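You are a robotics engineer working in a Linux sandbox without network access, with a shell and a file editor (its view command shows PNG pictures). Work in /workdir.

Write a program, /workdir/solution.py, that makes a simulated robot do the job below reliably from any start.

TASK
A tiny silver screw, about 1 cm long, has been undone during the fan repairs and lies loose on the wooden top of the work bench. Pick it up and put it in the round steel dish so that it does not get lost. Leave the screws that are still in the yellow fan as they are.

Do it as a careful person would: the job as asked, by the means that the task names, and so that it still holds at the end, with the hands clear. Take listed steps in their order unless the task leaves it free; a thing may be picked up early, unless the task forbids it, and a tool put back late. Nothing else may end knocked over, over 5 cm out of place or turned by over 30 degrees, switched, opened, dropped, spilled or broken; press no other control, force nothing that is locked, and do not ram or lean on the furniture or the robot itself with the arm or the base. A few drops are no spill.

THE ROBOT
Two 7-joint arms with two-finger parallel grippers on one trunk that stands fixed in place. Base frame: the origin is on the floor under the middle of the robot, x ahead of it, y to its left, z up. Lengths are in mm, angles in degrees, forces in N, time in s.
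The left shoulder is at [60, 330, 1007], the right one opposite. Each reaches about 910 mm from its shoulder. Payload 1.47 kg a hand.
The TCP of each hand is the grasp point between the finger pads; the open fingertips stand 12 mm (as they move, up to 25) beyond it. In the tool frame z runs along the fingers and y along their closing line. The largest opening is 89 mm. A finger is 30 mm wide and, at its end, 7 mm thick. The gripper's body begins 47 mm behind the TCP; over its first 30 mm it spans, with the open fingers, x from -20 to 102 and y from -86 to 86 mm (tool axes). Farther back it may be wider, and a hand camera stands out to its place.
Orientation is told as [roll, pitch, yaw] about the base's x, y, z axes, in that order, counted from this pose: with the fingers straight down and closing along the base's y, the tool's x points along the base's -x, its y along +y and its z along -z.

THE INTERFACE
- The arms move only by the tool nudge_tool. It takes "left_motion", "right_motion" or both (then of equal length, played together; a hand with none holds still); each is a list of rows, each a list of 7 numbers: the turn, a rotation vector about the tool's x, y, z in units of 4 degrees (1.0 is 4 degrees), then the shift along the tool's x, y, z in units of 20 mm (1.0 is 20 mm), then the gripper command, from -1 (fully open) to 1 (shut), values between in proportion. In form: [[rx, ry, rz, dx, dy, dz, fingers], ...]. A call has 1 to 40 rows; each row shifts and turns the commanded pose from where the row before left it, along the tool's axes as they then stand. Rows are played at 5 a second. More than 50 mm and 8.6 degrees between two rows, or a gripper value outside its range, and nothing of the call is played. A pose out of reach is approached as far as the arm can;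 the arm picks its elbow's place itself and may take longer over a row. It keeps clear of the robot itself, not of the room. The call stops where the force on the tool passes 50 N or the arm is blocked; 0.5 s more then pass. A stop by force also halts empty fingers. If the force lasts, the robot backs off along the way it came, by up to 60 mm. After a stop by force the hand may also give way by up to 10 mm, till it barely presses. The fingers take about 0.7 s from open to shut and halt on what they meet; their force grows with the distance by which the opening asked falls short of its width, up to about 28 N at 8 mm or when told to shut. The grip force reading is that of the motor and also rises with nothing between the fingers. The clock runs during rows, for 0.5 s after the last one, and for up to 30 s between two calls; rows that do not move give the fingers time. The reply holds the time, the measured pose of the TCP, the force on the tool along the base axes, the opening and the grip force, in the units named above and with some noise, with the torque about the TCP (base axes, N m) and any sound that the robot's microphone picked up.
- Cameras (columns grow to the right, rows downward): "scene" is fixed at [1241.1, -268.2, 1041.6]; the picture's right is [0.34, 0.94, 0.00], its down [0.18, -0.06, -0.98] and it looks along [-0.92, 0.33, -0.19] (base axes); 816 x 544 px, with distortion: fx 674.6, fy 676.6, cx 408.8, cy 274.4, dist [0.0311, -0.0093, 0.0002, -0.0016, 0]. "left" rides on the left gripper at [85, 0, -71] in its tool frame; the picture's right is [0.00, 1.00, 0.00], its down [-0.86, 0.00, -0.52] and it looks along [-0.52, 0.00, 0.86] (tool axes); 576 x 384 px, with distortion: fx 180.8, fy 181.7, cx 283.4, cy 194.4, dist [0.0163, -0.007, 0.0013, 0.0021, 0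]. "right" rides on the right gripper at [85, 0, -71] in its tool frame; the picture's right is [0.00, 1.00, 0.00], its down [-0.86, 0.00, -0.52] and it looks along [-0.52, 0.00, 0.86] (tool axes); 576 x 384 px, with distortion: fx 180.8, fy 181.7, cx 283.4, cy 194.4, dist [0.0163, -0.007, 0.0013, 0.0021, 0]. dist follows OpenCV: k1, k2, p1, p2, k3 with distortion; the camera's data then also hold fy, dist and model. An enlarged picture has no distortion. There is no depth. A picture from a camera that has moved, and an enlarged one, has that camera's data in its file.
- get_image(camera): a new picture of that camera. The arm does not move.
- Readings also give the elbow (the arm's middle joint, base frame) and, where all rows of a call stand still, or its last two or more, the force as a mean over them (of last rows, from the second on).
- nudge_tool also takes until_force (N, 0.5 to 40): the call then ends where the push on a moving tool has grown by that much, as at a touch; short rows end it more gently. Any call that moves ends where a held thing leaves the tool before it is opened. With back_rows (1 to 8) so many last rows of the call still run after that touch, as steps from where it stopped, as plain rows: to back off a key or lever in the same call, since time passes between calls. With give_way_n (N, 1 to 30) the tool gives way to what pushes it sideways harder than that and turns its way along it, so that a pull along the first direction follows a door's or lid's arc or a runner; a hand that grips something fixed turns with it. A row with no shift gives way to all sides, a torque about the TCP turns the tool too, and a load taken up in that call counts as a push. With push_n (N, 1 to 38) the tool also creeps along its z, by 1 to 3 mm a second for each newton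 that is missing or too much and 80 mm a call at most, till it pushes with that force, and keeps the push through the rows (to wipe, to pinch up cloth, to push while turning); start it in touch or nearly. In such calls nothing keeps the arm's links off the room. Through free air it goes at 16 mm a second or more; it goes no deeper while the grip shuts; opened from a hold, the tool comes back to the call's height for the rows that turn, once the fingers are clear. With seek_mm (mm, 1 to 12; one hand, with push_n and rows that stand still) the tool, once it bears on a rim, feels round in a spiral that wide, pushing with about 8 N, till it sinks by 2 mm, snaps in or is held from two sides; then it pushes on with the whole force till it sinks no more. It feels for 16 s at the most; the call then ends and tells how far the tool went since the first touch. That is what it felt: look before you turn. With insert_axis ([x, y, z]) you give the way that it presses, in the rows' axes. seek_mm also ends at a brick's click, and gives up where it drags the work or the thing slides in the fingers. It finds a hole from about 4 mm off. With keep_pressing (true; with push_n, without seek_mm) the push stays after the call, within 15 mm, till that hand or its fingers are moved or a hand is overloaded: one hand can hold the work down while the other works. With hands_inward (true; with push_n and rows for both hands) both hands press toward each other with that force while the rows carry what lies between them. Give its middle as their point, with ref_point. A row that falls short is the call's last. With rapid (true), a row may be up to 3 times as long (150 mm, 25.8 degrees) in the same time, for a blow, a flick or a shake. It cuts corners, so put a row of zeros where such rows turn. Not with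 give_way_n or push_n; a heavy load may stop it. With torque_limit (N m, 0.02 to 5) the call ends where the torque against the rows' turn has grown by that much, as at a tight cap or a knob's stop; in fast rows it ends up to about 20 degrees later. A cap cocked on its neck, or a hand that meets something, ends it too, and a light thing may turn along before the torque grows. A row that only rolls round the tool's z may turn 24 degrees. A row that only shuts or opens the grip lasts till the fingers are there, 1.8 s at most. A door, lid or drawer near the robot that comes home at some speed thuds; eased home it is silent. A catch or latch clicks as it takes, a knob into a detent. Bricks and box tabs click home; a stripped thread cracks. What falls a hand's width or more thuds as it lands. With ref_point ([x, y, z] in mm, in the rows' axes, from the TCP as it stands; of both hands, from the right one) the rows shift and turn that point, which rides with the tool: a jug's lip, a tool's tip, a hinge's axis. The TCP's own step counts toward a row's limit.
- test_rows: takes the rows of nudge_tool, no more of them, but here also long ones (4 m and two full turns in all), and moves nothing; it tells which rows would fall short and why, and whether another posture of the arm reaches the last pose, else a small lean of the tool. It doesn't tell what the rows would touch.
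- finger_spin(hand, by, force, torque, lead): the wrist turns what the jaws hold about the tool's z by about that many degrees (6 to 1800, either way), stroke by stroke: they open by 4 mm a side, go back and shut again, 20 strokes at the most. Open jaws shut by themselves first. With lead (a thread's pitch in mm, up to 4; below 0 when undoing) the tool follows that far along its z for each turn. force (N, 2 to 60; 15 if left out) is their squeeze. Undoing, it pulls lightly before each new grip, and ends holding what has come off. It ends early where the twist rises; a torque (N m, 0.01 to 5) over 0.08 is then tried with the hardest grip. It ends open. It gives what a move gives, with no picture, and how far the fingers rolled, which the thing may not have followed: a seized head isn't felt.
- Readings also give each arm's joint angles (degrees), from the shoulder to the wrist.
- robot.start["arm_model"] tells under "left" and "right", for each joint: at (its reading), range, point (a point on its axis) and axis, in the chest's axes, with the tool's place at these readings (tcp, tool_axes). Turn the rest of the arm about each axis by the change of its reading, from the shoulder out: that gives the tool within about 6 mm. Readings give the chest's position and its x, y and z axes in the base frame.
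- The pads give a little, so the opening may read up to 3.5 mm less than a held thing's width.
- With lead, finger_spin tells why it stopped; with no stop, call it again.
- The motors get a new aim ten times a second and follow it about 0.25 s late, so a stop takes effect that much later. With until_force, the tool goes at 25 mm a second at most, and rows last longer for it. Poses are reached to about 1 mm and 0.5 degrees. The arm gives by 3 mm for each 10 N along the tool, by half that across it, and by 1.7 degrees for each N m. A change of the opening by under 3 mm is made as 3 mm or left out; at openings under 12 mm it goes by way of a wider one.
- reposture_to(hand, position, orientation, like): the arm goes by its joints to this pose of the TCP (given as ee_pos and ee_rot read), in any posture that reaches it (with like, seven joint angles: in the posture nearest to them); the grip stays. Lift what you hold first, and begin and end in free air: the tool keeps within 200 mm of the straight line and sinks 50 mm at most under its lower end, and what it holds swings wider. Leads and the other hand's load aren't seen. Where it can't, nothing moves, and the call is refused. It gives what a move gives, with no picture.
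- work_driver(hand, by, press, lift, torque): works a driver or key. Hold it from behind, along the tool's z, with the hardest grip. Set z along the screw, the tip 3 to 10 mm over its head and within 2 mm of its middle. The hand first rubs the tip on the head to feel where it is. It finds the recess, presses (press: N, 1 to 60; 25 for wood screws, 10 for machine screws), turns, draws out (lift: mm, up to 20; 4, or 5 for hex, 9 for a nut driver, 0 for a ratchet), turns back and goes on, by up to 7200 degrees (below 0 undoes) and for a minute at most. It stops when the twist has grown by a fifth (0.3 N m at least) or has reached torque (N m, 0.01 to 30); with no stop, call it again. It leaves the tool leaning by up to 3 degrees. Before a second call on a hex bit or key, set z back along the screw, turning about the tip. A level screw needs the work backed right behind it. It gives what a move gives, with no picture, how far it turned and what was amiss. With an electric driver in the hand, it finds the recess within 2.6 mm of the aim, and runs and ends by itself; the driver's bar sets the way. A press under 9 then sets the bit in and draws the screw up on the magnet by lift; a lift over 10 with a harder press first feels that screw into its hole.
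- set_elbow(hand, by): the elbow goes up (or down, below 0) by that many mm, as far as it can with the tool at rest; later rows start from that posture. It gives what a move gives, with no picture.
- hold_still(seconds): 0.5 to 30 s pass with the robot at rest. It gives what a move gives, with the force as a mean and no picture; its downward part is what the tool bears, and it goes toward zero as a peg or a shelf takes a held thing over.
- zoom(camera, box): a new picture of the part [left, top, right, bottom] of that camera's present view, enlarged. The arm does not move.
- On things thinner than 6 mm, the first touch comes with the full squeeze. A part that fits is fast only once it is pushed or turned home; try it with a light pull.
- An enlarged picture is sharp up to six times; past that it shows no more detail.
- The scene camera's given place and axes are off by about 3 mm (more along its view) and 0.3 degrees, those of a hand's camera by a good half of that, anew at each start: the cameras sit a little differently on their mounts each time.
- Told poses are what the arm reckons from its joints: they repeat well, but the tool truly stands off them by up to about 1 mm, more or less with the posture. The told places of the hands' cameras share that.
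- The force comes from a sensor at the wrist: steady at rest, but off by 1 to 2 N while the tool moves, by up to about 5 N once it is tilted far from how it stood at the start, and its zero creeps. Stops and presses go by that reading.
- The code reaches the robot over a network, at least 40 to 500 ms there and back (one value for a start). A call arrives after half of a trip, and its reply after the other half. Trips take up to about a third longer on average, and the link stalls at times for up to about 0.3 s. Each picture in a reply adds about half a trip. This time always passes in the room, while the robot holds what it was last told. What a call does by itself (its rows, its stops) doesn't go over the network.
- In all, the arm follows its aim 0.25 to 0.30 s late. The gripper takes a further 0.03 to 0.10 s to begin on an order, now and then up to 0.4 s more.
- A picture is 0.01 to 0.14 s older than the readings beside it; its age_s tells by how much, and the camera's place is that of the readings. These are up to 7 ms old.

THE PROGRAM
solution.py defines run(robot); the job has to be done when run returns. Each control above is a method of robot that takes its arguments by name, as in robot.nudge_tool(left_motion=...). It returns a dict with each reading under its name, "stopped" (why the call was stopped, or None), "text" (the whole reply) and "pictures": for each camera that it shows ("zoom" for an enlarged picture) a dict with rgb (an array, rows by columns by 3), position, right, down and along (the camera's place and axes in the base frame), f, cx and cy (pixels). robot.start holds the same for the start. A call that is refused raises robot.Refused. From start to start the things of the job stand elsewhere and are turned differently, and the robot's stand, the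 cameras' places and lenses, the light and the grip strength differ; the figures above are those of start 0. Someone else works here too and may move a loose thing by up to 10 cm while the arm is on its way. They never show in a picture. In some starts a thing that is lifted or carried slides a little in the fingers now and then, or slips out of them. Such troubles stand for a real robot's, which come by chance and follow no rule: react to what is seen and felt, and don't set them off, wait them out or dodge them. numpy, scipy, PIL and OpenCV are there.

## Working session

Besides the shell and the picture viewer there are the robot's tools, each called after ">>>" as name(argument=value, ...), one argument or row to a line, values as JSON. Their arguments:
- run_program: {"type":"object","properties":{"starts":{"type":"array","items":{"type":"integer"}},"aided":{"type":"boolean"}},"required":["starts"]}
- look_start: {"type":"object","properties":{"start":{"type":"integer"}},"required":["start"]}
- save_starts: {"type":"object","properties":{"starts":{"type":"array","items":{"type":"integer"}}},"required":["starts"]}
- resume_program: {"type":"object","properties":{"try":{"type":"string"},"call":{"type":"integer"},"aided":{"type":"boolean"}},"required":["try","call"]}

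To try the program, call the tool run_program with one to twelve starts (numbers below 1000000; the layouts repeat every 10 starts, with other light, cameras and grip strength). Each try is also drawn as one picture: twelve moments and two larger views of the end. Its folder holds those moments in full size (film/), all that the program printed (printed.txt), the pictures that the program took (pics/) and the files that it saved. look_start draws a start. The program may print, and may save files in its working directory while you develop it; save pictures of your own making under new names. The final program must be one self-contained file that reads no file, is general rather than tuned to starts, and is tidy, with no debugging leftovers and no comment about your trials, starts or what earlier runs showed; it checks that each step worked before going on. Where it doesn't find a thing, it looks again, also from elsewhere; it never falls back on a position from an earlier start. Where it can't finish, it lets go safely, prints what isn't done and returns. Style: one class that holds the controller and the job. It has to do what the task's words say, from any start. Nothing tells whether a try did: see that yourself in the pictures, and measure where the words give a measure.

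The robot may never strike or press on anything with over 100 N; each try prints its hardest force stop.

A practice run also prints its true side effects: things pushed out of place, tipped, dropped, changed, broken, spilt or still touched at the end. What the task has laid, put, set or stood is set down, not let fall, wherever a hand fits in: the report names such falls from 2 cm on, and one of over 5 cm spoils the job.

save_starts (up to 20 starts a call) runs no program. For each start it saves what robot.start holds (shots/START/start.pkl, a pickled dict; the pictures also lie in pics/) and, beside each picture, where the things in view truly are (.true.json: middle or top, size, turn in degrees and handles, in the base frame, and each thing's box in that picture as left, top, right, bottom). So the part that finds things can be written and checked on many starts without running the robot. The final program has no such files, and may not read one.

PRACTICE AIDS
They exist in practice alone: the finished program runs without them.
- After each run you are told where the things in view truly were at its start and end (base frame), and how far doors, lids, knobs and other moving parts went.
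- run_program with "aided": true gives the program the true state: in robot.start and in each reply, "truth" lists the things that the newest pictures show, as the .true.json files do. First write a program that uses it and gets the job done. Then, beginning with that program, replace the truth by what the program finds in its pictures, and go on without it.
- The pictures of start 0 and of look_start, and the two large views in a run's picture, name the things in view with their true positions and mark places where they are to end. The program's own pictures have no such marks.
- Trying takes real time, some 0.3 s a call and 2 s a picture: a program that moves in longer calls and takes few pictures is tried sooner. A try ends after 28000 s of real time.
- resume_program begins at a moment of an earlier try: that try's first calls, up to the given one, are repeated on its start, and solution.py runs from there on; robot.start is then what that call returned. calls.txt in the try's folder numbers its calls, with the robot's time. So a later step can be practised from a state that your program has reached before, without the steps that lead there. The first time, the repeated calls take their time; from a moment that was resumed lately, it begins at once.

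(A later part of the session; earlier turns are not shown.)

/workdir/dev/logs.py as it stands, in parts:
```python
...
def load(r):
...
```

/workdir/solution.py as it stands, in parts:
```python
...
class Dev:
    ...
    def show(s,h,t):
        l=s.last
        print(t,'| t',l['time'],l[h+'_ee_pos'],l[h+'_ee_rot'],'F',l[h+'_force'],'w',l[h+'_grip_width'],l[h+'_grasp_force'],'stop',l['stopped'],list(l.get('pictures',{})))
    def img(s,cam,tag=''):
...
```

View /workdir/m.png

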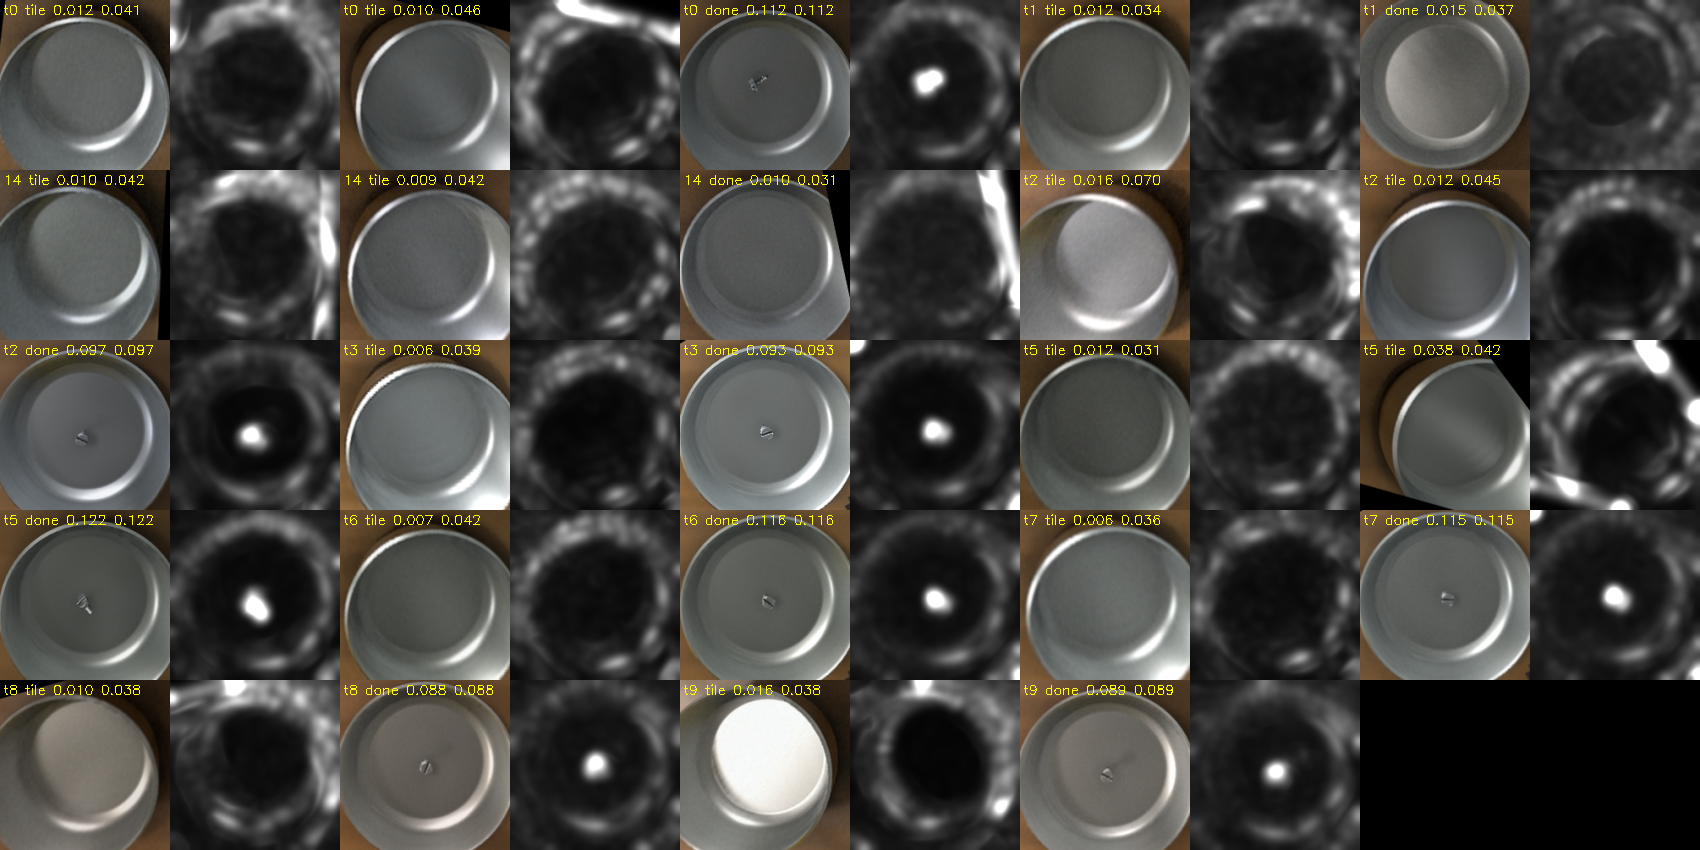

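```bash
cd /workdir; python3 - <<'E'
import pickle,numpy as np
for i in (0,1,7,13):
    s=pickle.load(open(f'shots/{i}/start.pkl','rb'))
    print(s['chest position'],s['chest axes'],[ (k,p['rgb'].shape,type(p['position'])) for k,p in s['pictures'].items()])
m=s['arm_model']['right']
for k,v in m.items(): print(k,v)
print(s['arm_model']['left']['point'][:3],s['arm_model']['left']['range'])
E
tail -30 runs/004_start5/printed.txt | cut -c1-260
```

```text
[0.1, -0.0, 1006.7] [[1.0, 0.0001, 0.0], [-0.0001, 1.0, 0.0], [0.0, 0.0, 1.0]] [('scene', (544, 816, 3), <class 'numpy.ndarray'>), ('right', (384, 576, 3), <class 'numpy.ndarray'>), ('left', (384, 576, 3), <class 'numpy.ndarray'>)]
[-0.1, -0.1, 1007.1] [[1.0, -0.0001, 0.0], [0.0001, 1.0, 0.0], [0.0, 0.0, 1.0]] [('scene', (544, 816, 3), <class 'numpy.ndarray'>), ('right', (384, 576, 3), <class 'numpy.ndarray'>), ('left', (384, 576, 3), <class 'numpy.ndarray'>)]
[0.2, 0.1, 1006.9] [[1.0, 0.0, 0.0], [0.0, 1.0, 0.0], [0.0, 0.0, 1.0]] [('scene', (544, 816, 3), <class 'numpy.ndarray'>), ('right', (384, 576, 3), <class 'numpy.ndarray'>), ('left', (384, 576, 3), <class 'numpy.ndarray'>)]
[0.0, 0.1, 1007.0] [[1.0, -0.0002, 0.0], [0.0002, 1.0, 0.0], [0.0, 0.0, 1.0]] [('scene', (544, 816, 3), <class 'numpy.ndarray'>), ('right', (384, 576, 3), <class 'numpy.ndarray'>), ('left', (384, 576, 3), <class 'numpy.ndarray'>)]
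at [-44.12, -15.54, 11.3, 114.71, 3.05, 80.56, 146.28]
range [[-175.0, 175.0], [-116.0, 118.0], [-175.0, 175.0], [-3.0, 181.0], [-175.0, 175.0], [-95.0, 178.0], [-175.0, 175.0]]
point [[60.0, -330.0, 0.0], [60.0, -330.0, 0.0], [3.7, -275.4, 282.3], [46.4, -302.5, 296.1], [340.3, -493.7, 316.2], [340.3, -493.7, 316.2], [403.5, -535.9, 219.2]]
axis [[0.0, 0.0, 1.0], [0.6962, 0.7179, 0.0], [-0.1923, 0.1865, 0.9635], [0.5471, 0.8354, -0.0525], [0.8204, -0.5477, -0.1642], [0.5552, 0.8317, 0.0], [-0.0001, 0.0001, -1.0]]
slides [False, False, False, False, False, False, False]
tcp [403.5, -535.9, 69.4]
tool_axes [[-1.0, 0.0001, 0.0001], [0.0001, 1.0, 0.0001], [-0.0001, 0.0001, -1.0]]
[[60.0, 330.0, 0.0], [60.0, 330.0, 0.0], [-42.8, 390.3, 267.7]] [[-175.0, 175.0], [-116.0, 118.0], [-175.0, 175.0], [-3.0, 181.0], [-175.0, 175.0], [-95.0, 178.0], [-175.0, 175.0]]
left [23.6, -9.9, 0.1, 129.3, -17.7, 46.6, -129.7] None 1.7
jaws 0 | t 3.7 [510.2, 175.0, 988.4] [-0.1, -19.9, 15.9] F [0.2, -0.9, -0.1] w 0.0 22.2 stop None []
right [23.9, -10.0, -0.3, 129.3, -17.5, 46.5, -130.0] None 6.3
jaws 0 | t 8.3 [510.0, -174.7, 988.8] [-0.2, -19.9, -15.8] F [0.0, -0.2, 0.1] w 0.0 21.9 stop None []
left go [400. 480. 260.  35.   0.] err [-0.7  0.1  0.8] slack 238 [5.5, -23.4, -24.2, 124.7, -9.7, 77.1, -135.8] w 0.0  24.7
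jaws 26.0 | t 26.7 [510.1, -174.6, 988.7] [-0.2, -19.9, -15.8] F [-0.1, -0.3, 0.2] w 25.8 0.1 stop None []
stance right [ 641. -302.    0.  325.    0.]
right go [ 641. -302.  130.  325.    0.] err [ 0.2 -1.  -0.9] slack 120 [9.9, 24.2, -8.8, 94.0, 4.3, 62.0, -147.8] w 25.8  29.3
right go [ 641. -302.   70.  325.    0.] err [-0.1  0.2  0.7] slack 134 [9.4, 28.0, -7.8, 98.4, 4.7, 53.9, -148.0] w 25.8  31.5
{'name': 'spare fan screw 1', 'centre': [641.0, -302.0, 765.0], 'size': [7.0, 7.0, 11.0], 'yaw': -90.0, 'tilt': 0, 'foot_top_z': [760.0, 771.0]}
right go [ 641. -302.   20.  325.    0.] err [-0.4  0.4 -0.7] slack 141 [9.0, 32.6, -7.1, 100.3, 4.5, 47.5, -147.7] w 25.8  34.7
right go [ 641. -302.    4.  325.    0.] err [ 0.  -0.6  0.8] slack 142 [8.1, 33.9, -6.3, 100.7, 5.4, 45.4, -148.7] w 25.8  38.4
right go [ 641. -302.    4.  325.    0.] err [ 0.5  0.3 -0.4] slack 142 [8.6, 34.3, -6.6, 100.3, 4.8, 45.8, -147.9] w 25.8  39.8
right go [ 641. -302.   -8.  325.    0.] err [-0.6 -0.6  9.3] slack 143 [8.1, 34.5, -6.3, 100.4, 5.2, 45.7, -148.5] w 25.8 stopped in row 4 (right hand): the force on the tool changed by as much as was asked; the commanded pose now lies on the row's line, as f
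right go [ 640.4 -302.6    2.3  325.     0. ] err [-0.4  0.7 -0.2] slack 143 [8.5, 34.0, -6.4, 101.3, 4.9, 44.6, -148.1] w 25.8  43.2
jaws 0 | t 46.2 [640.0, -301.8, 787.1] [0.1, -0.4, -32.2] F [-0.2, 0.0, 0.2] w 7.1 28.1 stop None []
right go [ 640.4 -302.6   38.   325.     0. ] err [ 1.1 -0.1  0.3] slack 140 [8.0, 31.0, -6.2, 99.2, 4.4, 50.3, -148.0] w 7.1  48.1
stance right [628. 169.   0. 325.  15.]
right go [617.9 167.9  38.  325.   15. ] err [ 1.4 -0.2 -1.2] slack 25 [43.2, 58.9, 1.6, 54.6, -13.0, 55.0, -135.9] w 7.1  55.5
right go [628. 169.  14. 325.  15.] err [0.6 0.1 0.6] slack 18 [42.7, 64.0, 1.9, 48.8, -12.9, 55.9, -137.2] w 7.1  59.0
right go [628. 169.  -8. 325.  15.] err [ 0.   0.2 16. ] slack 18 [42.5, 64.3, 2.1, 49.4, -12.8, 55.0, -136.7] w 7.1 stopped in row 6 (right hand): the force on the tool changed by as much as was asked; the commanded pose now lies on the row's line, as far alo
floor [628.04903784 169.23917332   7.96956867 325.          15.        ]
right go [628.  169.2   9.  325.   15. ] err [ 0.  -0.1  0.1] slack 18 [42.8, 63.7, 1.7, 50.4, -13.2, 54.4, -136.2] w 7.1  62.5
jaws 18 | t 64.1 [628.5, 169.2, 797.0] [0.0, -15.3, 6.2] F [-0.3, 0.1, 0.1] w 18.0 0.0 stop None []
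right go [601.1 166.3 110.  325.   15. ] err [-0.1  0.3  0.1] slack 29 [43.1, 50.6, 3.6, 57.2, -13.5, 60.9, -137.3] w 18.0  67.1
{'name': 'spare fan screw 1', 'centre': [633.0, 167.0, 769.0], 'size': [7.0, 7.0, 11.0], 'yaw': -52.0, 'tilt': 74, 'foot_top_z': [764.0, 775.0]}
```

```bash
cd /workdir; cat > dev/sol.py <<'E'
"""Pick the loose screw up from the bench and set it down in the steel dish.

Lengths are in mm and angles in degrees, in the base frame unless said otherwise.
A hand's place is a stance [x, y, z, swing, lean]: the spot between the pads where the
screw belongs, the height of the lowest fingertip corner, the hand's yaw counted from
its bearing from the shoulder, and how far the fingers slant away from the hand camera.
"""
import cv2
import numpy as np
from scipy import ndimage
from scipy.spatial.transform import Rotation

SIDE = {"left": 1, "right": -1}
# The last joint cannot pass swing 0, so each hand works between two limits.
SWINGS, HOME_SWING = np.arange(25, 336, 10), {"left": 35, "right": 325}
LEANS = np.arange(-45, 21, 5)
ELBOW_UP = [20, 0, 0, 110, 0, 70, -145]
FINGERS_DOWN = np.diag([-1.0, 1.0, -1.0])
ARM_LENGTH, WRIST_BACK, WRIST_ASIDE = 648.9, 246.7, 76.0
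TIP, PAD, FINGER = 25.0, 15.0, 7.0
FULL_OPENING, GRASP_OPENING, RELEASE_OPENING = 89.0, 26.0, 18.0

# Heights over the bench.
SCREW_MIDDLE, DISH_FLOOR, DISH_RIM = 5.0, 7.0, 22.0
NEAR, CARRY, HOVER, CHECK, SEARCH, SURVEY, PARK = 20.0, 34.0, 70.0, 110.0, 150.0, 200.0, 260.0

CELL, MAP_CORNER, MAP_SHAPE = 5.0, np.array([350.0, -700.0]), (150, 280, 50)

# Boxes round the nearly shut hand and its camera's line of sight, in the tool frame:
# x from, x to, half width, z from, z to.
HAND_BOXES = [(-15, 15, 20, 15, 25), (-15, 15, 27, -20, 15), (-15, 15, 45, -45, -20),
              (-22, 22, 65, -80, -45), (-52, 40, 52, -180, -80), (70, 108, 16, -100, -65),
              (15, 22, 3, -5, 4), (22, 40, 3, -30, -18)]
HAND_POINTS = np.array([(x, y, z) for x0, x1, half, z0, z1 in HAND_BOXES
                        for x in np.linspace(x0, x1, 3) for y in np.linspace(-half, half, 5) for z in (z0, z1)])


class ScrewJob:
    def __init__(self, robot):
        self.robot = robot
        self.reading = robot.start
        self.shoulder = {hand: np.add(robot.start["chest position"], robot.start["arm_model"][hand]["point"][0])
                         for hand in SIDE}
        self.opening = {hand: FULL_OPENING for hand in SIDE}
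        self.camera_shift = {hand: 0.0 for hand in SIDE}
        self.hand = None
        self.bench = None
        self.solid = np.ones(MAP_SHAPE, bool)
        self.bare_votes = np.zeros(MAP_SHAPE[:2], int)
        self.on_bench = None
        self.room = None
        self.dish = None
        self.dish_radius = None
        self.dish_shift = 0.0
        self.last_spot = None
        self.misses = []

    # ------------------------------------------------------------------ the job

    def run(self):
        try:
            problem = self.work()
        except self.robot.Refused as refusal:
            problem = f"the robot refused a call ({refusal})"
        try:
            self.clear_away()
        except self.robot.Refused as refusal:
            print(f"The hand could not be cleared away ({refusal}).")
        print(f"Not done, the screw is not known to be in the dish: {problem}." if problem
              else "The screw is in the dish.")

    def work(self):
        """Do the job; return what stood in the way, or None."""
        if not self.take_bearings():
            return "the bench top was not found"
        sighting = self.best_sighting(self.survey())
        for _ in range(10):
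            sighting = sighting or self.search(self.nearby_viewpoints())
            if sighting is None and self.hand and self.screw_in_dish():
                return None
            sighting = sighting or self.search(self.wide_viewpoints())
            if sighting is None:
                return None if self.hand and self.screw_in_dish() else "the screw was not found"
            if self.dish is None and not self.search_dish():
                return "the dish was not found"
            self.last_spot = sighting["point"]
            if self.pick(sighting) and self.deliver() and self.screw_in_dish():
                return None
            if self.holding() and not self.put_back():
                return "the screw could not be set down"
            sighting = None
        return "the screw could not be picked up and carried over"

    def take_bearings(self):
        """Measure and map the bench, find the dish, and leave both hands looking over the bench."""
        first = [self.tagged(camera, picture) for camera, picture in self.robot.start["pictures"].items()]
        if not self.measure_bench(first, np.arange(600, 920, 3.0)):
            first = [self.picture(camera) for camera in ("scene", *SIDE)]
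            if not self.measure_bench(first, np.arange(450, 950, 3.0)):
                return False
        for hand, side in SIDE.items():
            tcp, axes = self.poses(hand, [510, side * 175, self.bench + SURVEY, HOME_SWING[hand], 20])
            angles = Rotation.from_matrix(axes[0] @ FINGERS_DOWN).as_euler("xyz", degrees=True)
            self.reading = self.robot.reposture_to(hand=hand, position=tcp[0].tolist(),
                                                   orientation=angles.tolist(), like=ELBOW_UP)
            self.set_jaws(hand, 0)
        second = [self.picture(camera) for camera in ("scene", *SIDE)]
        self.measure_bench(first + second[1:], self.bench + np.arange(-12, 13.0))
        self.find_dish(second)
        self.map_bench(first + second)
        return True

    def pick(self, sighting):
        """Take the screw between the pads; True once it is held."""
        spot, axis = sighting["point"], sighting["axis"]
        if not self.take_hand(spot, axis):
            return self.note_miss(spot)
        hand = self.hand
        self.set_jaws(hand, GRASP_OPENING)
        stance = self.choose(hand, spot, axis)[0]
        for _ in range(4):
            if not self.travel(hand, self.raised(hand, stance, HOVER), HOVER):
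                return self.note_miss(spot)
            self.look_about(hand)
            self.align_camera(hand)
            sighting = self.look_closely(hand, spot, 3)
            if sighting is None:
                return self.note_miss(spot)
            spot = self.last_spot = sighting["point"]
            axis = axis if sighting["axis"] is None else sighting["axis"]
            before, stance = stance, self.choose(hand, spot, axis)[0]
            if stance is None:
                return self.note_miss(spot)
            if np.abs(stance - before).max() < 9:
                break
        if self.crowding(hand, self.approach(hand, stance)).max() > 0:
            if np.linalg.norm(spot[:2] - self.dish) < self.dish_radius + 25 and self.dish_shift < 25:
                self.shift_dish(spot)
                return False
        return self.grasp(hand, stance, sighting)

    def grasp(self, hand, stance, sighting):
        """Come down round the screw, feel for the bench, centre the pads on the screw and shut them."""
        spot = sighting["point"]
        if not self.follow(hand, [self.raised(hand, stance, HOVER), self.raised(hand, stance, NEAR)], 15):
            return self.note_miss(spot)
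        sightings = [sighting, self.look_closely(hand, spot, 4)]
        if sightings[-1] is None or np.linalg.norm(sightings[-1]["point"] - spot) > 9:
            return self.note_miss(spot)
        spot = self.locate(sightings)
        stance[:2] = spot[:2]
        if not self.follow(hand, [self.raised(hand, stance, NEAR - 4)], 8):
            return self.note_miss(spot)
        height = self.touch_down(hand, stance, 0)
        if height is None or abs(height) > 7:
            return self.note_miss(spot)
        self.bench += height
        stance[2] = self.bench + 0.5
        self.follow(hand, [stance], 4)
        sightings.append(self.look_closely(hand, spot, 4))
        if sightings[-1] is not None:
            if np.linalg.norm(sightings[-1]["point"] - spot) > 9:
                return self.note_miss(spot)
            stance[:2] = self.locate(sightings)[:2]
            if np.linalg.norm(self.stance(hand)[:2] - stance[:2]) > 1.2:
                self.follow(hand, [stance], 4)
        self.set_jaws(hand, 0)
        if not self.holding():
            self.set_jaws(hand, GRASP_OPENING)
            return self.note_miss(spot)
        self.misses = []
        return True

    def deliver(self):
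        """Carry the screw low to the dish and let go of it on the dish's floor."""
        hand = self.hand
        if self.choose(hand, self.dish, into_dish=True)[0] is None:
            self.pass_over()
            return False
        if not self.enter_dish(hand) or not self.holding():
            if not self.holding():
                self.last_spot = self.stance(hand)[:3]
            return False
        self.last_spot = self.stance(hand)[:3]
        self.set_jaws(hand, RELEASE_OPENING)
        return True

    def enter_dish(self, hand):
        """Bring the fingertips onto the middle of the dish's floor, wherever the dish now stands."""
        loaded = self.holding()
        for _ in range(5):
            stance = self.choose(hand, self.dish, into_dish=True)[0]
            if stance is None:
                return False
            over = stance + [0, 0, CARRY, 0, 0]
            arrived = self.travel(hand, over, CARRY, 20)
            if self.holding() != loaded:
                return False
            if not self.look_for_dish(hand):
                return False
            if not arrived or np.linalg.norm(self.dish - stance[:2]) > 7:
                continue
            height = self.touch_down(hand, stance, DISH_FLOOR)
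            if self.holding() != loaded:
                return False
            if height is not None and height < DISH_RIM - 4:
                self.follow(hand, [stance + [0, 0, height + 1, 0, 0]], 4)
                if self.look_for_dish(hand) and np.linalg.norm(self.dish - stance[:2]) < 18:
                    return True
        return False

    def screw_in_dish(self):
        """Look down into the dish for a small thing with edges in every direction."""
        if self.dish is None:
            return False
        for _ in range(2):
            hand = min((self.hand, *SIDE), key=lambda h: self.choose(h, self.dish, into_dish=True)[0] is None)
            stance, aim = self.choose(hand, self.dish, into_dish=True)[0], self.dish
            if stance is None:
                return False
            self.use(hand)
            self.travel(hand, self.raised(hand, stance, CHECK), CHECK, 15)
            if self.look_for_dish(hand) and np.linalg.norm(self.dish - aim) < 20:
                break
        else:
            return False
        picture = self.zoom_at(hand, np.append(self.dish, self.bench + DISH_FLOOR), 3)
        span = np.arange(-50, 50.1, 0.5)
        points = self.grid(self.dish[0] + span, self.dish[1] + span, self.bench + DISH_FLOOR)
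        light, seen = self.sample(picture, self.log_colour(picture["rgb"]).mean(2), points)
        dx, dy = np.gradient(cv2.GaussianBlur(light, (0, 0), 1), 0.5)
        xx, yy, xy = (cv2.GaussianBlur(product, (0, 0), 5) for product in (dx * dx, dy * dy, dx * dy))
        cornerness = np.sqrt(np.maximum((xx + yy) / 2 - np.hypot((xx - yy) / 2, xy), 0))
        radius = np.hypot(*np.meshgrid(span, span)) / self.dish_radius
        plain = ndimage.binary_erosion(seen, iterations=12) & (radius < 0.72)
        return bool((cornerness > np.interp(radius, [0.4, 0.55], [0.04, 0.06]))[plain].any())

    def shift_dish(self, spot):
        """Slide the dish a little from inside, so that the fingers fit in beside it."""
        hand, start = self.hand, self.dish
        away = (start - spot[:2]) / np.linalg.norm(start - spot[:2])
        by = np.clip(self.dish_radius + 30 - np.linalg.norm(start - spot[:2]), 10, 35 - self.dish_shift)
        self.set_jaws(hand, 0)
        if self.enter_dish(hand):
            stance = self.stance(hand) + [0, 0, 2, 0, 0]
            tcp, axes = self.pose(hand)
            tips = tcp + np.array([(x, y, TIP) for x in (-PAD, PAD) for y in (-FINGER, FINGER)]) @ axes.T
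            free = 0.76 * self.dish_radius - ((tips[:, :2] - self.dish) @ away).max()
            self.follow(hand, [stance, stance + [*(away * (free + by)), 0, 0, 0]], 4, until_force=6)
            self.follow(hand, [self.stance(hand) - [*(away * free), 0, 0, 0]], 8)
            self.follow(hand, [self.stance(hand) + [0, 0, CARRY, 0, 0]], 15)
            self.look_for_dish(hand)
        self.dish_shift += max(np.linalg.norm(self.dish - start), 10)

    def pass_over(self):
        """Set the screw down on bare wood that both hands reach."""
        spots = [np.array([x, y, self.bench]) for x in range(560, 741, 30) for y in range(-90, 91, 30)]
        self.set_down(sorted(spots, key=lambda spot: abs(spot[1]) + abs(spot[0] - 620) / 2))

    def put_back(self):
        """Set a held screw down on bare wood near where it was taken."""
        spots = [self.last_spot + [x, y, 0] for x in range(-120, 121, 30) for y in range(-120, 121, 30)]
        return self.set_down(sorted(spots, key=lambda spot: np.linalg.norm(spot - self.last_spot)))

    def set_down(self, spots):
        """Set the held screw down on the first of these spots that is free; True once the hand is empty."""
        hand = self.hand
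        inland = ndimage.binary_erosion(self.on_bench, iterations=14)
        for spot in spots:
            cell = self.cell(np.append(spot[:2], self.bench))
            if not inland[cell[:2]] or self.room[cell] < 40 or np.linalg.norm(spot[:2] - self.dish) < self.dish_radius + 50:
                continue
            stance = self.choose(hand, spot)[0]
            if stance is None:
                continue
            if self.travel(hand, stance + [0, 0, CARRY, 0, 0], CARRY, 20) and self.touch_down(hand, stance, 0) is not None:
                self.set_jaws(hand, RELEASE_OPENING)
            if not self.holding():
                self.last_spot = self.stance(hand)[:3]
                return True
        return False

    def clear_away(self):
        """End with the working hand empty and well over the bench."""
        hand = self.hand
        if hand is None:
            return
        if self.holding() and not self.put_back():
            self.touch_down(hand, self.stance(hand), 0)
            self.set_jaws(hand, RELEASE_OPENING)
        self.follow(hand, [self.raised(hand, self.stance(hand), SEARCH)], 15)

    # ------------------------------------------------------------------ searching

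    def survey(self):
        return [sighting for camera in ("scene", *SIDE) for sighting in self.scan(camera)]

    def search(self, viewpoints):
        """Look from one viewpoint after the other until the screw is seen."""
        for hand, stance in viewpoints:
            self.use(hand)
            self.travel(hand, stance, CHECK)
            self.look_about(hand)
            sighting = self.best_sighting(self.scan(hand))
            if sighting:
                return sighting
        return self.best_sighting(self.scan("scene"))

    def search_dish(self):
        for hand, stance in self.wide_viewpoints():
            self.use(hand)
            self.travel(hand, stance, CHECK)
            self.look_about(hand)
            if self.dish is not None:
                return True
        return False

    def nearby_viewpoints(self):
        if self.hand is None or self.last_spot is None:
            return
        hand, spot = self.hand, self.last_spot
        for offset in ([0, 0, 0], [0, 110, 0], [0, -110, 0]):
            stance = self.choose(hand, spot + offset, into_dish=True)[0]
            if stance is not None:
                yield hand, self.raised(hand, stance, SEARCH)

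    def wide_viewpoints(self):
        for x, y in ((510, 175), (640, 330), (620, 0), (500, -40)):
            for hand, side in SIDE.items():
                yield hand, np.array([x, side * y, self.bench + SURVEY, HOME_SWING[hand], 20.0])

    def scan(self, camera):
        """Sightings from enlarged pictures of all parts of the view that show the bench."""
        overview = self.tagged(camera, self.robot.start["pictures"]["scene"]) if camera == "scene" else self.picture(camera)
        rows, columns = overview["rgb"].shape[:2]
        points = self.map_points(0)
        seen = self.sample(overview, overview["rgb"], points)[1] & self.on_bench
        u, v = self.project(overview, points[seen & (points[..., 0] < 950) & (np.abs(points[..., 1]) < 550)])
        sightings = []
        for top in np.linspace(0, 0.62, 3) * rows:
            for left in np.linspace(0, 0.62, 3) * columns:
                right, bottom = left + 0.38 * columns, top + 0.38 * rows
                inside = (u > left) & (u < right) & (v > top) & (v < bottom)
                if inside.sum() > 20:
                    sightings += self.silver_specks(self.zoom(camera, [left, top, right, bottom]))
        return sightings

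    def best_sighting(self, sightings):
        """The likeliest sighting; a place counts for less with each failed try there."""
        def merit(sighting):
            failures = len(self.misses_near(sighting["point"]))
            return sighting["score"] * 0.7 ** failures if failures < 4 else 0
        return max(filter(merit, sightings), key=merit, default=None)

    def misses_near(self, spot):
        return [miss for miss in self.misses if np.linalg.norm(miss["spot"] - spot[:2]) < 20]

    def note_miss(self, spot):
        swing = self.stance(self.hand)[3] if self.hand else None
        self.misses.append({"spot": spot[:2].copy(), "hand": self.hand, "swing": swing})
        return False

    def look_about(self, hand):
        """Bring the dish's place and the map up to date from the hand's present view."""
        picture = self.picture(hand)
        self.find_dish([picture], self.dish)
        self.map_bench([picture])

    def look_for_dish(self, hand):
        return (self.find_dish([self.picture(hand)], self.dish)
                or self.find_dish([self.picture(camera) for camera in ("scene", *SIDE)]))

    def look_closely(self, hand, spot, times):
        sightings = self.silver_specks(self.zoom_at(hand, spot, times))
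        return min(sightings, key=lambda sighting: np.linalg.norm(sighting["point"] - spot), default=None)

    def locate(self, sightings):
        """The point nearest to the lines of sight, drawn a little toward a screw's height."""
        matrix = np.diag([0, 0, 0.015])
        vector = matrix @ [0, 0, self.bench + SCREW_MIDDLE]
        for sighting in sightings:
            way = sighting["point"] - sighting["eye"]
            across = np.eye(3) - np.outer(way, way) / (way @ way)
            matrix, vector = matrix + across, vector + across @ sighting["eye"]
        return np.linalg.solve(matrix, vector)

    # ------------------------------------------------------------------ planning

    def take_hand(self, spot, axis):
        """Go on with the hand that gets at both the screw and the dish more easily."""
        costs = {hand: self.choose(hand, spot, axis)[1] + min(self.choose(hand, self.dish, into_dish=True)[1], 20)
                 + 0.5 * (hand != self.hand) for hand in SIDE}
        hand = min(costs, key=costs.get)
        if np.isfinite(costs[hand]):
            self.use(hand)
        return np.isfinite(costs[hand])

    def use(self, hand):
        """Make this the working hand, with the other one out of its way."""
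        if hand != self.hand:
            other = "left" if hand == "right" else "right"
            self.travel(other, np.array([400, SIDE[other] * 480, self.bench + PARK, HOME_SWING[other], 0.0]), CHECK)
            self.hand = hand

    def choose(self, hand, spot, axis=None, into_dish=False):
        """The best stance on the bench at a spot and its cost; None where the arm does not reach."""
        stances = np.array([[spot[0], spot[1], self.bench, swing, lean] for swing in SWINGS for lean in LEANS])
        swing, lean = stances[:, 3], stances[:, 4]
        cost = np.abs(lean) / 10 + np.abs(swing - self.stance(hand)[3]) / 120
        for step in self.approach(hand, stances):
            cost += np.where(self.slack(hand, step) > 14, 0, np.inf)
            crowding = self.crowding(hand, step, not into_dish)
            cost += np.sqrt(crowding) + 2 * (crowding > 0)
        if axis is not None:
            skew = (self.bearing(hand, stances) + swing - axis + 90) % 180 - 90
            cost += np.minimum((skew / 25) ** 2, 3)
        for miss in self.misses_near(spot):
            if miss["hand"] == hand:
                cost += 1.5 * np.exp(-((swing - miss["swing"]) / 45) ** 2)
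        return (stances[cost.argmin()] if np.isfinite(cost.min()) else None), cost.min()

    def approach(self, hand, stances):
        return np.array([self.raised(hand, stances, height) for height in (0, NEAR, 2 * NEAR, HOVER)])

    def raised(self, hand, stances, height):
        """Stances drawn back along the fingers, or moved on along them, to a height over the bench."""
        moved = np.array(stances, float)
        yaw = np.radians(self.bearing(hand, moved) + moved[..., 3])
        back = (self.bench + height - moved[..., 2]) * np.tan(np.radians(moved[..., 4]))
        moved[..., 0] -= back * np.cos(yaw)
        moved[..., 1] -= back * np.sin(yaw)
        moved[..., 2] = self.bench + height
        return moved

    def bearing(self, hand, stances):
        return np.degrees(np.arctan2(stances[..., 1] - self.shoulder[hand][1], stances[..., 0] - self.shoulder[hand][0]))

    @staticmethod
    def tip_offset(yaw, lean):
        """From the TCP to a stance's point; with a lean that lies near the pads' low corner."""
        yaw, slant = np.radians(yaw), np.radians(np.abs(lean))
        inset = np.clip(2 / np.maximum(np.tan(slant), 1e-3), 3.5, PAD)
        ahead = np.sign(lean) * (TIP * np.sin(slant) - PAD * np.cos(slant) + inset)
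        return np.stack([ahead * np.cos(yaw), ahead * np.sin(yaw), -TIP * np.cos(slant) - PAD * np.sin(slant)], -1)

    def poses(self, hand, stances):
        stances = np.atleast_2d(np.asarray(stances, float))
        yaw, lean = self.bearing(hand, stances) + stances[:, 3], stances[:, 4]
        axes = Rotation.from_euler("ZY", np.stack([yaw, -lean], -1), degrees=True).as_matrix() @ FINGERS_DOWN
        return stances[:, :3] - self.tip_offset(yaw, lean), axes

    def slack(self, hand, stances):
        """How much of the arm's length is left over."""
        tcp, axes = self.poses(hand, stances)
        wrist = tcp - WRIST_BACK * axes[..., 2] - self.shoulder[hand]
        along = (wrist * axes[..., 2]).sum(1)
        aside = np.linalg.norm(wrist - along[:, None] * axes[..., 2], axis=1)
        return ARM_LENGTH - np.hypot(along, aside - WRIST_ASIDE)

    def crowding(self, hand, stances, mind_dish=True):
        """Zero where the hand keeps its distance from all things, more the closer it comes."""
        tcp, axes = self.poses(hand, stances)
        points = tcp[:, None] + HAND_POINTS @ axes.transpose(0, 2, 1)
        lack = np.maximum(12 - self.room[self.cell(points)], 0)
        if mind_dish and self.dish is not None:
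            beside = np.linalg.norm(points[..., :2] - self.dish, axis=2) - self.dish_radius
            lack += np.maximum(6 - np.maximum(beside, points[..., 2] - self.bench - DISH_RIM), 0)
        return lack.sum(1)

    def between(self, hand, stances, step):
        """The stances of the rows along a chain of stances, after the first."""
        chain = []
        for a, b in zip(stances, stances[1:]):
            turn = np.abs(b - a)[3:].sum() + np.linalg.norm((b - a)[:2]) / 7
            count = int(np.ceil(max(np.linalg.norm((b - a)[:3]) / step, turn / 7, 0.0) - 0.02))
            chain += list(np.linspace(a, b, count + 1)[1:])
        return np.array(chain or [stances[-1]])

    def travel(self, hand, goal, lowest, step=30):
        """Go to a stance by the lowest way that is free and in reach, if need be drawn in to the shoulder."""
        start, best = self.stance(hand), (np.inf, None)
        for height in np.arange(lowest, max(lowest, SURVEY) + 40, 25):
            ends = [self.raised(hand, end, max(height, end[2] - self.bench)) for end in (start, goal)]
            for pull in (0, 0.1, 0.2, 0.3):
                drawn_in = [end + [*(pull * (self.shoulder[hand] - end[:3])[:2]), 0, 0, 0] for end in ends]
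                route = [ends[0], *drawn_in, ends[1], goal]
                chain = self.between(hand, [start, *route], 15)
                cost = (height + 60 * pull + 10 * np.sqrt(self.crowding(hand, chain)).sum()
                        + 100 * np.maximum(8 - self.slack(hand, chain), 0).max())
                if cost < best[0]:
                    best = (cost, route)
        return self.follow(hand, best[1], step)

    # ------------------------------------------------------------------ the controller

    def pose(self, hand):
        axes = Rotation.from_euler("xyz", self.reading[hand + "_ee_rot"], degrees=True).as_matrix() @ FINGERS_DOWN
        return np.array(self.reading[hand + "_ee_pos"], float), axes

    def stance(self, hand):
        tcp, axes = self.pose(hand)
        yaw, lean = np.degrees(np.arctan2(-axes[0, 1], axes[1, 1])), -np.degrees(np.arcsin(axes[2, 0]))
        point = tcp + self.tip_offset(yaw, lean)
        return np.array([*point, (yaw - self.bearing(hand, point)) % 360, lean])

    def holding(self):
        return bool(self.hand and self.opening[self.hand] == 0 and 1.2 < self.reading[self.hand + "_grip_width"] < 13)

    def still_row(self, hand):
        return [0.0] * 6 + [1 - 2 * self.opening[hand] / FULL_OPENING]

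    def set_jaws(self, hand, opening):
        self.opening[hand] = opening
        self.reading = self.robot.nudge_tool(**{hand + "_motion": [self.still_row(hand)] * 2})

    def follow(self, hand, stances, step, **options):
        """Move through a chain of stances; True if the hand got to the last one."""
        tcps, frames = self.poses(hand, self.between(hand, [self.stance(hand), *stances], step))
        for first in range(0, len(tcps), 39):
            (tcp, axes), rows = self.pose(hand), []
            for next_tcp, next_axes in zip(tcps[first:first + 39], frames[first:first + 39]):
                turn = Rotation.from_matrix(axes.T @ next_axes).as_rotvec(degrees=True)
                rows.append([*(turn / 4).tolist(), *((next_tcp - tcp) @ axes / 20).tolist(), self.still_row(hand)[6]])
                tcp, axes = next_tcp, next_axes
            self.reading = self.robot.nudge_tool(**{hand + "_motion": rows + [self.still_row(hand)]}, **options)
            if self.reading["stopped"] or np.linalg.norm(self.pose(hand)[0] - tcp) > 6:
                return False
        return True

    def touch_down(self, hand, stance, expected):
        """Sink gently until something is felt; its height over the bench, or None."""
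        goal = np.array([*stance[:2], self.bench - 9, *stance[3:]])
        loaded = self.holding()
        for force in (2, 3):
            if self.follow(hand, [goal], 2, until_force=force) or self.holding() != loaded:
                return None
            height = self.stance(hand)[2] - self.bench
            if height < expected + 5:
                break
        return height

    # ------------------------------------------------------------------ pictures

    def tagged(self, camera, picture):
        """A hand's picture gets the tool's pose, and its camera's place is put right."""
        if camera == "scene":
            return picture
        position = picture["position"] + self.camera_shift[camera] * picture["right"]
        return {**picture, "position": position, "tool": (*self.pose(camera), self.reading[camera + "_grip_width"])}

    def picture(self, camera):
        return self.tagged(camera, self.robot.get_image(camera=camera)["pictures"][camera])

    def zoom(self, camera, box):
        return self.tagged(camera, self.robot.zoom(camera=camera, box=[int(edge) for edge in box])["pictures"]["zoom"])

    def zoom_at(self, hand, point, times):
        """An enlarged picture round a point; where to cut comes from the camera's mount."""
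        lens = self.robot.start["pictures"][hand]
        axes = Rotation.from_euler("xyz", self.robot.start[hand + "_ee_rot"], degrees=True).as_matrix() @ FINGERS_DOWN
        tcp, now = self.pose(hand)
        middle = np.array(self.project(lens, self.robot.start[hand + "_ee_pos"] + axes @ ((point - tcp) @ now)))
        size = np.array(lens["rgb"].shape[1::-1])
        corner = np.clip(middle - size / times / 2, 0, size - size / times)
        return self.zoom(hand, [*corner, *(corner + size / times)])

    def align_camera(self, hand):
        """Correct the camera's place along the closing line by where it sees the fingertips."""
        tcp, axes = self.pose(hand)
        picture = self.zoom_at(hand, tcp + axes @ [PAD, 0, 20], 4)
        del picture["tool"]
        outer = self.reading[hand + "_grip_width"] / 2 + FINGER
        across = outer + np.arange(-3.5, 3.6, 0.1)
        edges = []
        for side in (-1, 1):
            local = np.array([[(PAD, side * y, z) for y in across] for z in np.arange(19, 21.1, 0.5)])
            light = self.sample(picture, self.log_colour(picture["rgb"])[..., 0], tcp + local @ axes.T)[0]
            rise = ndimage.gaussian_filter1d(light.mean(0), 3, order=1, mode="nearest")
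            edges.append(across[rise.argmax()] if rise.max() > 0.02 else np.nan)
        if abs(np.mean(edges) - outer) < 1.5:
            self.camera_shift[hand] -= (edges[1] - edges[0]) / 2

    @staticmethod
    def project(picture, points):
        offset = np.asarray(points, float) - picture["position"]
        depth = np.maximum(offset @ picture["along"], 1e-3)
        x = np.clip(offset @ picture["right"] / depth, -2.5, 2.5)
        y = np.clip(offset @ picture["down"] / depth, -2.5, 2.5)
        k1, k2, p1, p2, k3 = picture.get("dist", np.zeros(5))
        r2 = x * x + y * y
        gain = 1 + r2 * (k1 + r2 * (k2 + r2 * k3))
        u = x * gain + 2 * p1 * x * y + p2 * (r2 + 2 * x * x)
        v = y * gain + 2 * p2 * x * y + p1 * (r2 + 2 * y * y)
        return picture["f"] * u + picture["cx"], picture.get("fy", picture["f"]) * v + picture["cy"]

    @staticmethod
    def ray(picture, u, v):
        """The unit direction of a pixel of an enlarged picture, which has no distortion."""
        way = (picture["along"] + picture["right"] * (u - picture["cx"]) / picture["f"]
               + picture["down"] * (v - picture["cy"]) / picture["f"])
        return way / np.linalg.norm(way)

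    @staticmethod
    def behind_hand(picture, points):
        """Which points the camera's own gripper hides."""
        tcp, axes, opening = picture["tool"]
        eye = (picture["position"] - tcp) @ axes
        way = (points - tcp) @ axes - eye
        hidden = np.zeros(points.shape[:-1], bool)
        for x in np.linspace(-PAD - 1, PAD + 1, 5):
            part = (x - eye[0]) / np.minimum(way[..., 0], -1e-6)
            y, z = np.abs(eye[1] + part * way[..., 1]), eye[2] + part * way[..., 2]
            within = y < opening / 2 + np.interp(z, [-45, -25, 8, 16], [52, 19, 15, 9.5])
            hidden |= (part < 1) & within & (z < TIP + 2) & ((y > opening / 2 - 2) | (z < -25))
        return hidden

    @classmethod
    def sample(cls, picture, image, points):
        """The image's values at a 2D array of points, and which of the points are in view."""
        u, v = cls.project(picture, points)
        rows, columns = image.shape[:2]
        seen = (u >= 0) & (u <= columns - 1) & (v >= 0) & (v <= rows - 1)
        seen &= (points - picture["position"]) @ picture["along"] > 20
        if "tool" in picture:
            seen &= ~cls.behind_hand(picture, points)
        return cv2.remap(image, u.astype(np.float32), v.astype(np.float32), cv2.INTER_LINEAR), seen

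    @staticmethod
    def log_colour(rgb, blur=0.8):
        return np.log(cv2.GaussianBlur(rgb.astype(np.float32), (0, 0), blur) + 4)

    @staticmethod
    def is_wood(colour):
        red, yellow = colour[..., 0] - colour[..., 1], colour[..., 1] - colour[..., 2]
        return ((red > 0.07) & (red + yellow > 0.2) & (red + yellow < 1.25) & (yellow < 0.85)
                & (yellow < 2.2 * red + 0.1) & (red < 1.5 * yellow + 0.1))

    @staticmethod
    def grid(xs, ys, z):
        x, y = np.meshgrid(xs, ys, indexing="ij")
        return np.dstack([x, y, np.full_like(x, z)])

    # ------------------------------------------------------------------ finding things

    def measure_bench(self, pictures, heights):
        """Take the height at which the wood's grain agrees best between the pictures."""
        layers = []
        for picture in pictures:
            colour = self.log_colour(picture["rgb"])
            wood = ndimage.binary_erosion(self.is_wood(colour), np.ones((3, 3)))
            layers.append(np.dstack([colour.mean(2), wood]).astype(np.float32))
        scores = np.zeros(len(heights))
        for index, z in enumerate(heights):
            points = self.grid(np.arange(400, 1000, 3.0), np.arange(-600, 600, 6.0), z)
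            grains = []
            for picture, layer in zip(pictures, layers):
                values, seen = self.sample(picture, layer, points)
                wood = (seen & (values[..., 1] > 0.99)).astype(np.float32)
                fine, coarse = (cv2.GaussianBlur(values[..., 0] * wood, (0, 0), blur)
                                / (cv2.GaussianBlur(wood, (0, 0), blur) + 1e-6) for blur in (1, 4))
                grain = np.clip(fine - coarse, -0.05, 0.05) * wood
                for other, other_wood in grains:
                    norm = np.sqrt((grain ** 2 * other_wood).sum() * (other ** 2 * wood).sum() + 1e-9)
                    overlap = min(1.0, np.sqrt((wood * other_wood).sum() / 4000))
                    scores[index] += (grain * other).sum() / norm * overlap
                grains.append((grain, wood))
        self.bench = float(heights[scores.argmax()])
        return scores.max() > 0.25

    def map_points(self, level):
        xs, ys = (MAP_CORNER[k] + CELL * np.arange(MAP_SHAPE[k]) for k in (0, 1))
        return self.grid(xs, ys, self.bench + 2 + CELL * level)

    def cell(self, points):
        index = np.round((points - np.append(MAP_CORNER, self.bench + 2)) / CELL).astype(int)
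        return tuple(np.clip(index[..., k], 0, MAP_SHAPE[k] - 1) for k in range(3))

    def map_bench(self, pictures):
        """Carve away the space through which wood is seen; what is left standing may be a thing."""
        for picture in pictures:
            wood = ndimage.binary_erosion(self.is_wood(self.log_colour(picture["rgb"])), np.ones((3, 3)))
            for level in range(MAP_SHAPE[2]):
                values, seen = self.sample(picture, wood.astype(np.float32), self.map_points(level))
                free = seen & (values > 0.99)
                self.solid[..., level] &= ~free
                if level == 0:
                    self.bare_votes += free
        if self.dish is not None:
            self.solid[np.linalg.norm(self.map_points(0)[..., :2] - self.dish, axis=2) < self.dish_radius + 10] = False
        past_edge = np.cumsum(ndimage.binary_opening(self.bare_votes >= 2, np.ones((7, 7))), axis=0)
        self.on_bench = ndimage.binary_dilation(past_edge > 0, iterations=3)
        footprints = ndimage.binary_opening(self.solid[..., 0] & (past_edge > 8), np.ones((2, 2)))
        things = np.logical_and.accumulate(self.solid, axis=2) & footprints[..., None]
        self.room = ndimage.distance_transform_edt(~things, sampling=CELL) - CELL

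    def find_dish(self, pictures, near=None):
        """Look for a grey disc ringed by wood at the height of the rim."""
        if near is None:
            xs, ys = np.arange(400, 1000, 2.0), np.arange(-600, 600, 2.0)
        else:
            xs, ys = (middle + np.arange(-190, 191, 2.0) for middle in near)
        points = self.grid(xs, ys, self.bench + DISH_RIM)
        grey, wood, views = np.zeros((3, len(xs), len(ys)), np.float32)
        for picture in pictures:
            colour, seen = self.sample(picture, self.log_colour(picture["rgb"]), points)
            grey += seen & (np.ptp(colour, axis=2) < 0.22) & (colour[..., 1] > 3.5)
            wood += seen & self.is_wood(colour)
            views += seen
        distance = 2 * np.hypot(*np.mgrid[-40:41, -40:41])

        def share(layer, inner, outer):
            ring = np.clip(distance - inner + 1, 0, 2) * np.clip(outer - distance + 1, 0, 2) / 4
            count, total = (cv2.filter2D(a, -1, ring.astype(np.float32), borderType=cv2.BORDER_CONSTANT)
                            for a in (layer, views))
            return count / np.maximum(total, 0.5 * ring.sum())

        best = (0.0, None, None)
        for radius in [self.dish_radius] if self.dish_radius else range(38, 66, 2):
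            score = share(grey, -1, radius) * share(grey, radius - 7, radius) * share(wood, radius, radius + 9)
            index = np.unravel_index(score.argmax(), score.shape)
            if score[index] > best[0]:
                best = (score[index], points[index][:2], radius)
        if best[0] > 0.35:
            self.dish, self.dish_radius = best[1:]
        return best[0] > 0.35

    def silver_specks(self, picture):
        """Sightings of screw-like things on the wood in an enlarged picture."""
        eye, (rows, columns) = picture["position"], picture["rgb"].shape[:2]
        scale = picture["f"] * max(-self.ray(picture, columns / 2, rows / 2)[2], 0.35) / (eye[2] - self.bench)
        colour = self.log_colour(picture["rgb"], max(0.8, 0.5 * scale))
        warmth = colour[..., 0] - colour[..., 2]
        around = cv2.morphologyEx(warmth, cv2.MORPH_CLOSE, np.ones((int(20 * scale) | 1,) * 2))
        pale = around - warmth > 0.55 * np.maximum(around, 0.3)
        _, _, stats, centres = cv2.connectedComponentsWithStats(pale.astype(np.uint8))
        sightings = []
        for (_, _, width, height, area), centre in zip(stats[1:], centres[1:]):
            way = self.ray(picture, *centre)
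            if way[2] > -0.25:
                continue
            point = eye + way * (self.bench + SCREW_MIDDLE - eye[2]) / way[2]
            pixel, cell = (point - eye) @ picture["along"] / picture["f"], self.cell(point)
            if area * pixel ** 2 > 5 and max(width, height) * pixel < 30 and self.on_bench[cell[:2]]:
                sightings.append(self.inspect(picture, point))
        return [sighting for sighting in sightings if sighting]

    def inspect(self, picture, point):
        """Judge a speck on a patch square to the line of sight, at three samples a millimetre."""
        eye = picture["position"]
        way = (point - eye) / np.linalg.norm(point - eye)
        across = np.cross(way, [0, 0, 1.0])
        across /= np.linalg.norm(across)
        frame = np.array([across, np.cross(way, across)])
        offsets = np.dstack(np.meshgrid(*[np.arange(-66, 67) / 3] * 2))
        points = point + offsets @ frame
        rgb, seen = self.sample(picture, cv2.GaussianBlur(picture["rgb"].astype(np.float32), (0, 0), 0.7), points)
        if self.dish is not None:
            at_rim = eye + (points - eye) * (self.bench + DISH_RIM - eye[2]) / (points[..., 2:] - eye[2])
            seen &= np.linalg.norm(at_rim[..., :2] - self.dish, axis=2) > self.dish_radius + 2
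        colour, distance = self.log_colour(rgb, 1.0), np.linalg.norm(offsets, axis=2)
        warmth, wood = colour[..., 0] - colour[..., 2], self.is_wood(colour)
        ring = seen & wood & (distance > 9) & (distance < 17)
        if ring.sum() < 1200:
            return None
        ground = np.median(colour[ring], axis=0)
        pallor = 1 - warmth / np.median(warmth[ring])
        pale = cv2.morphologyEx((seen & (pallor > 0.45)).astype(np.uint8), cv2.MORPH_CLOSE,
                                cv2.getStructuringElement(cv2.MORPH_ELLIPSE, (9, 9)))
        labels = cv2.connectedComponents(pale)[1]
        middle = labels[(distance < 4) & (labels > 0)]
        if not middle.size:
            return None
        blob = labels == np.bincount(middle).argmax()
        area, gap = blob.sum() / 9, ndimage.distance_transform_edt(~blob) / 3
        if not 18 < area < 90 or not seen[gap < 0.7].all():
            return None
        axes = np.linalg.eigh(np.cov(offsets[blob].T))[1]
        width, length = np.ptp(offsets[blob] @ axes, axis=0)
        alone = (wood & (np.abs(pallor) < 0.45))[seen & (gap > 2) & (gap < 7)].mean()
        gaudy = (np.ptp(colour, axis=2) > np.ptp(ground) + 0.45)[seen & (gap < 5)].mean()
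        silver = np.percentile(pallor[blob], 75)
        shine = np.percentile(colour[blob][:, 1], 80) - ground[1]
        if not (4.4 < width < 10.5 and 6 < length < 14.5 and alone > 0.65 and gaudy < 0.03
                and silver > 0.65 and shine > -0.25):
            return None
        # A standing screw always seems upright in the patch; any other long axis lies on the bench.
        lying = length > 1.25 * width and abs(axes[0, 1]) > 0.35
        axis = axes[:, 1] @ frame
        axis -= way * axis[2] / way[2]
        way = point + offsets[blob].mean(0) @ frame - eye
        return {"eye": eye, "point": eye + way * (self.bench + SCREW_MIDDLE - eye[2]) / way[2],
                "axis": np.degrees(np.arctan2(axis[1], axis[0])) if lying else None,
                "score": alone ** 2 * min(silver, 0.9) * min(area, 40) * min(width, 6)}


def run(robot):
    ScrewJob(robot).run()
E
cat > dev/wrap.py <<'E'


# ---- dev logging ----
import pickle, time
class Logged(ScrewJob):
    def __init__(s, robot):
        super().__init__(robot); s.log = []; s.truth = robot.start.get('truth'); s.depth = 0; s.tag = ''
    def say(s, *a):
        print(f"{s.reading['time']:.0f}", *a)
    def tr(s, n):
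        for x in s.truth or []:
            if n in x['name']: return np.array(x['centre'])
    def keep(s, camera, r, key):
        if r.get('truth') is not None: s.truth = r['truth']
        p = s.tagged(camera, r['pictures'][key]); s.log.append((s.tag, camera + ('z' if key == 'zoom' else ''), dict(p), {'truth': r.get('truth'), 'bench': s.bench, 'dish': s.dish, 'radius': s.dish_radius})); return p
    def picture(s, camera): return s.keep(camera, s.robot.get_image(camera=camera), camera)
    def zoom(s, camera, box): return s.keep(camera, s.robot.zoom(camera=camera, box=[int(e) for e in box]), 'zoom')
    def scan(s, camera):
        s.tag = 'tile'; r = super().scan(camera); s.say('scan', camera, [(x['point'][:2].round().tolist(), round(x['score'])) for x in r]); s.tag = ''; return r
    def look_closely(s, hand, spot, times):
        s.tag = 'close'; r = super().look_closely(hand, spot, times); s.tag = ''
        s.say('close', r and (r['point'][:2].round(1).tolist(), r['axis'] and round(r['axis']), round(r['score']))); return r
    def align_camera(s, hand):
        s.tag = 'align'; super().align_camera(hand); s.tag = ''; s.say('align', round(s.camera_shift[hand], 2), 'at', hand, s.stance(hand).round().tolist())
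    def touch_down(s, hand, stance, e):
        r = super().touch_down(hand, stance, e); s.say('touch', r and round(r, 1), s.stance(hand).round(1).tolist()); return r
    def follow(s, hand, stances, step, **o):
        r = super().follow(hand, stances, step, **o)
        if not r and not o: s.say('FOLLOW FAILED', hand, np.round(stances[-1]).tolist(), s.stance(hand).round().tolist(), (s.reading['stopped'] or '')[:90], s.reading[hand + '_joint angles'])
        return r
    def note_miss(s, spot):
        import sys; s.say('MISS line', sys._getframe(1).f_lineno, spot.round().tolist()); return super().note_miss(spot)
    def grasp(s, hand, stance, sighting):
        r = super().grasp(hand, stance, sighting); s.say('grasp', r, s.reading[hand + '_grip_width']); return r
    def take_bearings(s):
        r = super().take_bearings(); s.say('bench', s.bench, 'dish', s.dish, s.dish_radius); return r
    def screw_in_dish(s):
        s.tag = 'check'; r = super().screw_in_dish(); s.tag = ''; s.say('in dish', r, s.dish); return r
    def shift_dish(s, spot):
        a = s.dish; super().shift_dish(spot); s.say('SHIFT', a, s.dish)
JOB = Logged
def run(robot):
    j = JOB(robot)
    try: j.run()
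    finally: pickle.dump(j.log, open('log.pkl', 'wb'))
E
cat dev/sol.py dev/wrap.py > solution.py; python3 -c "import solution"
```

```text
(no output)
```

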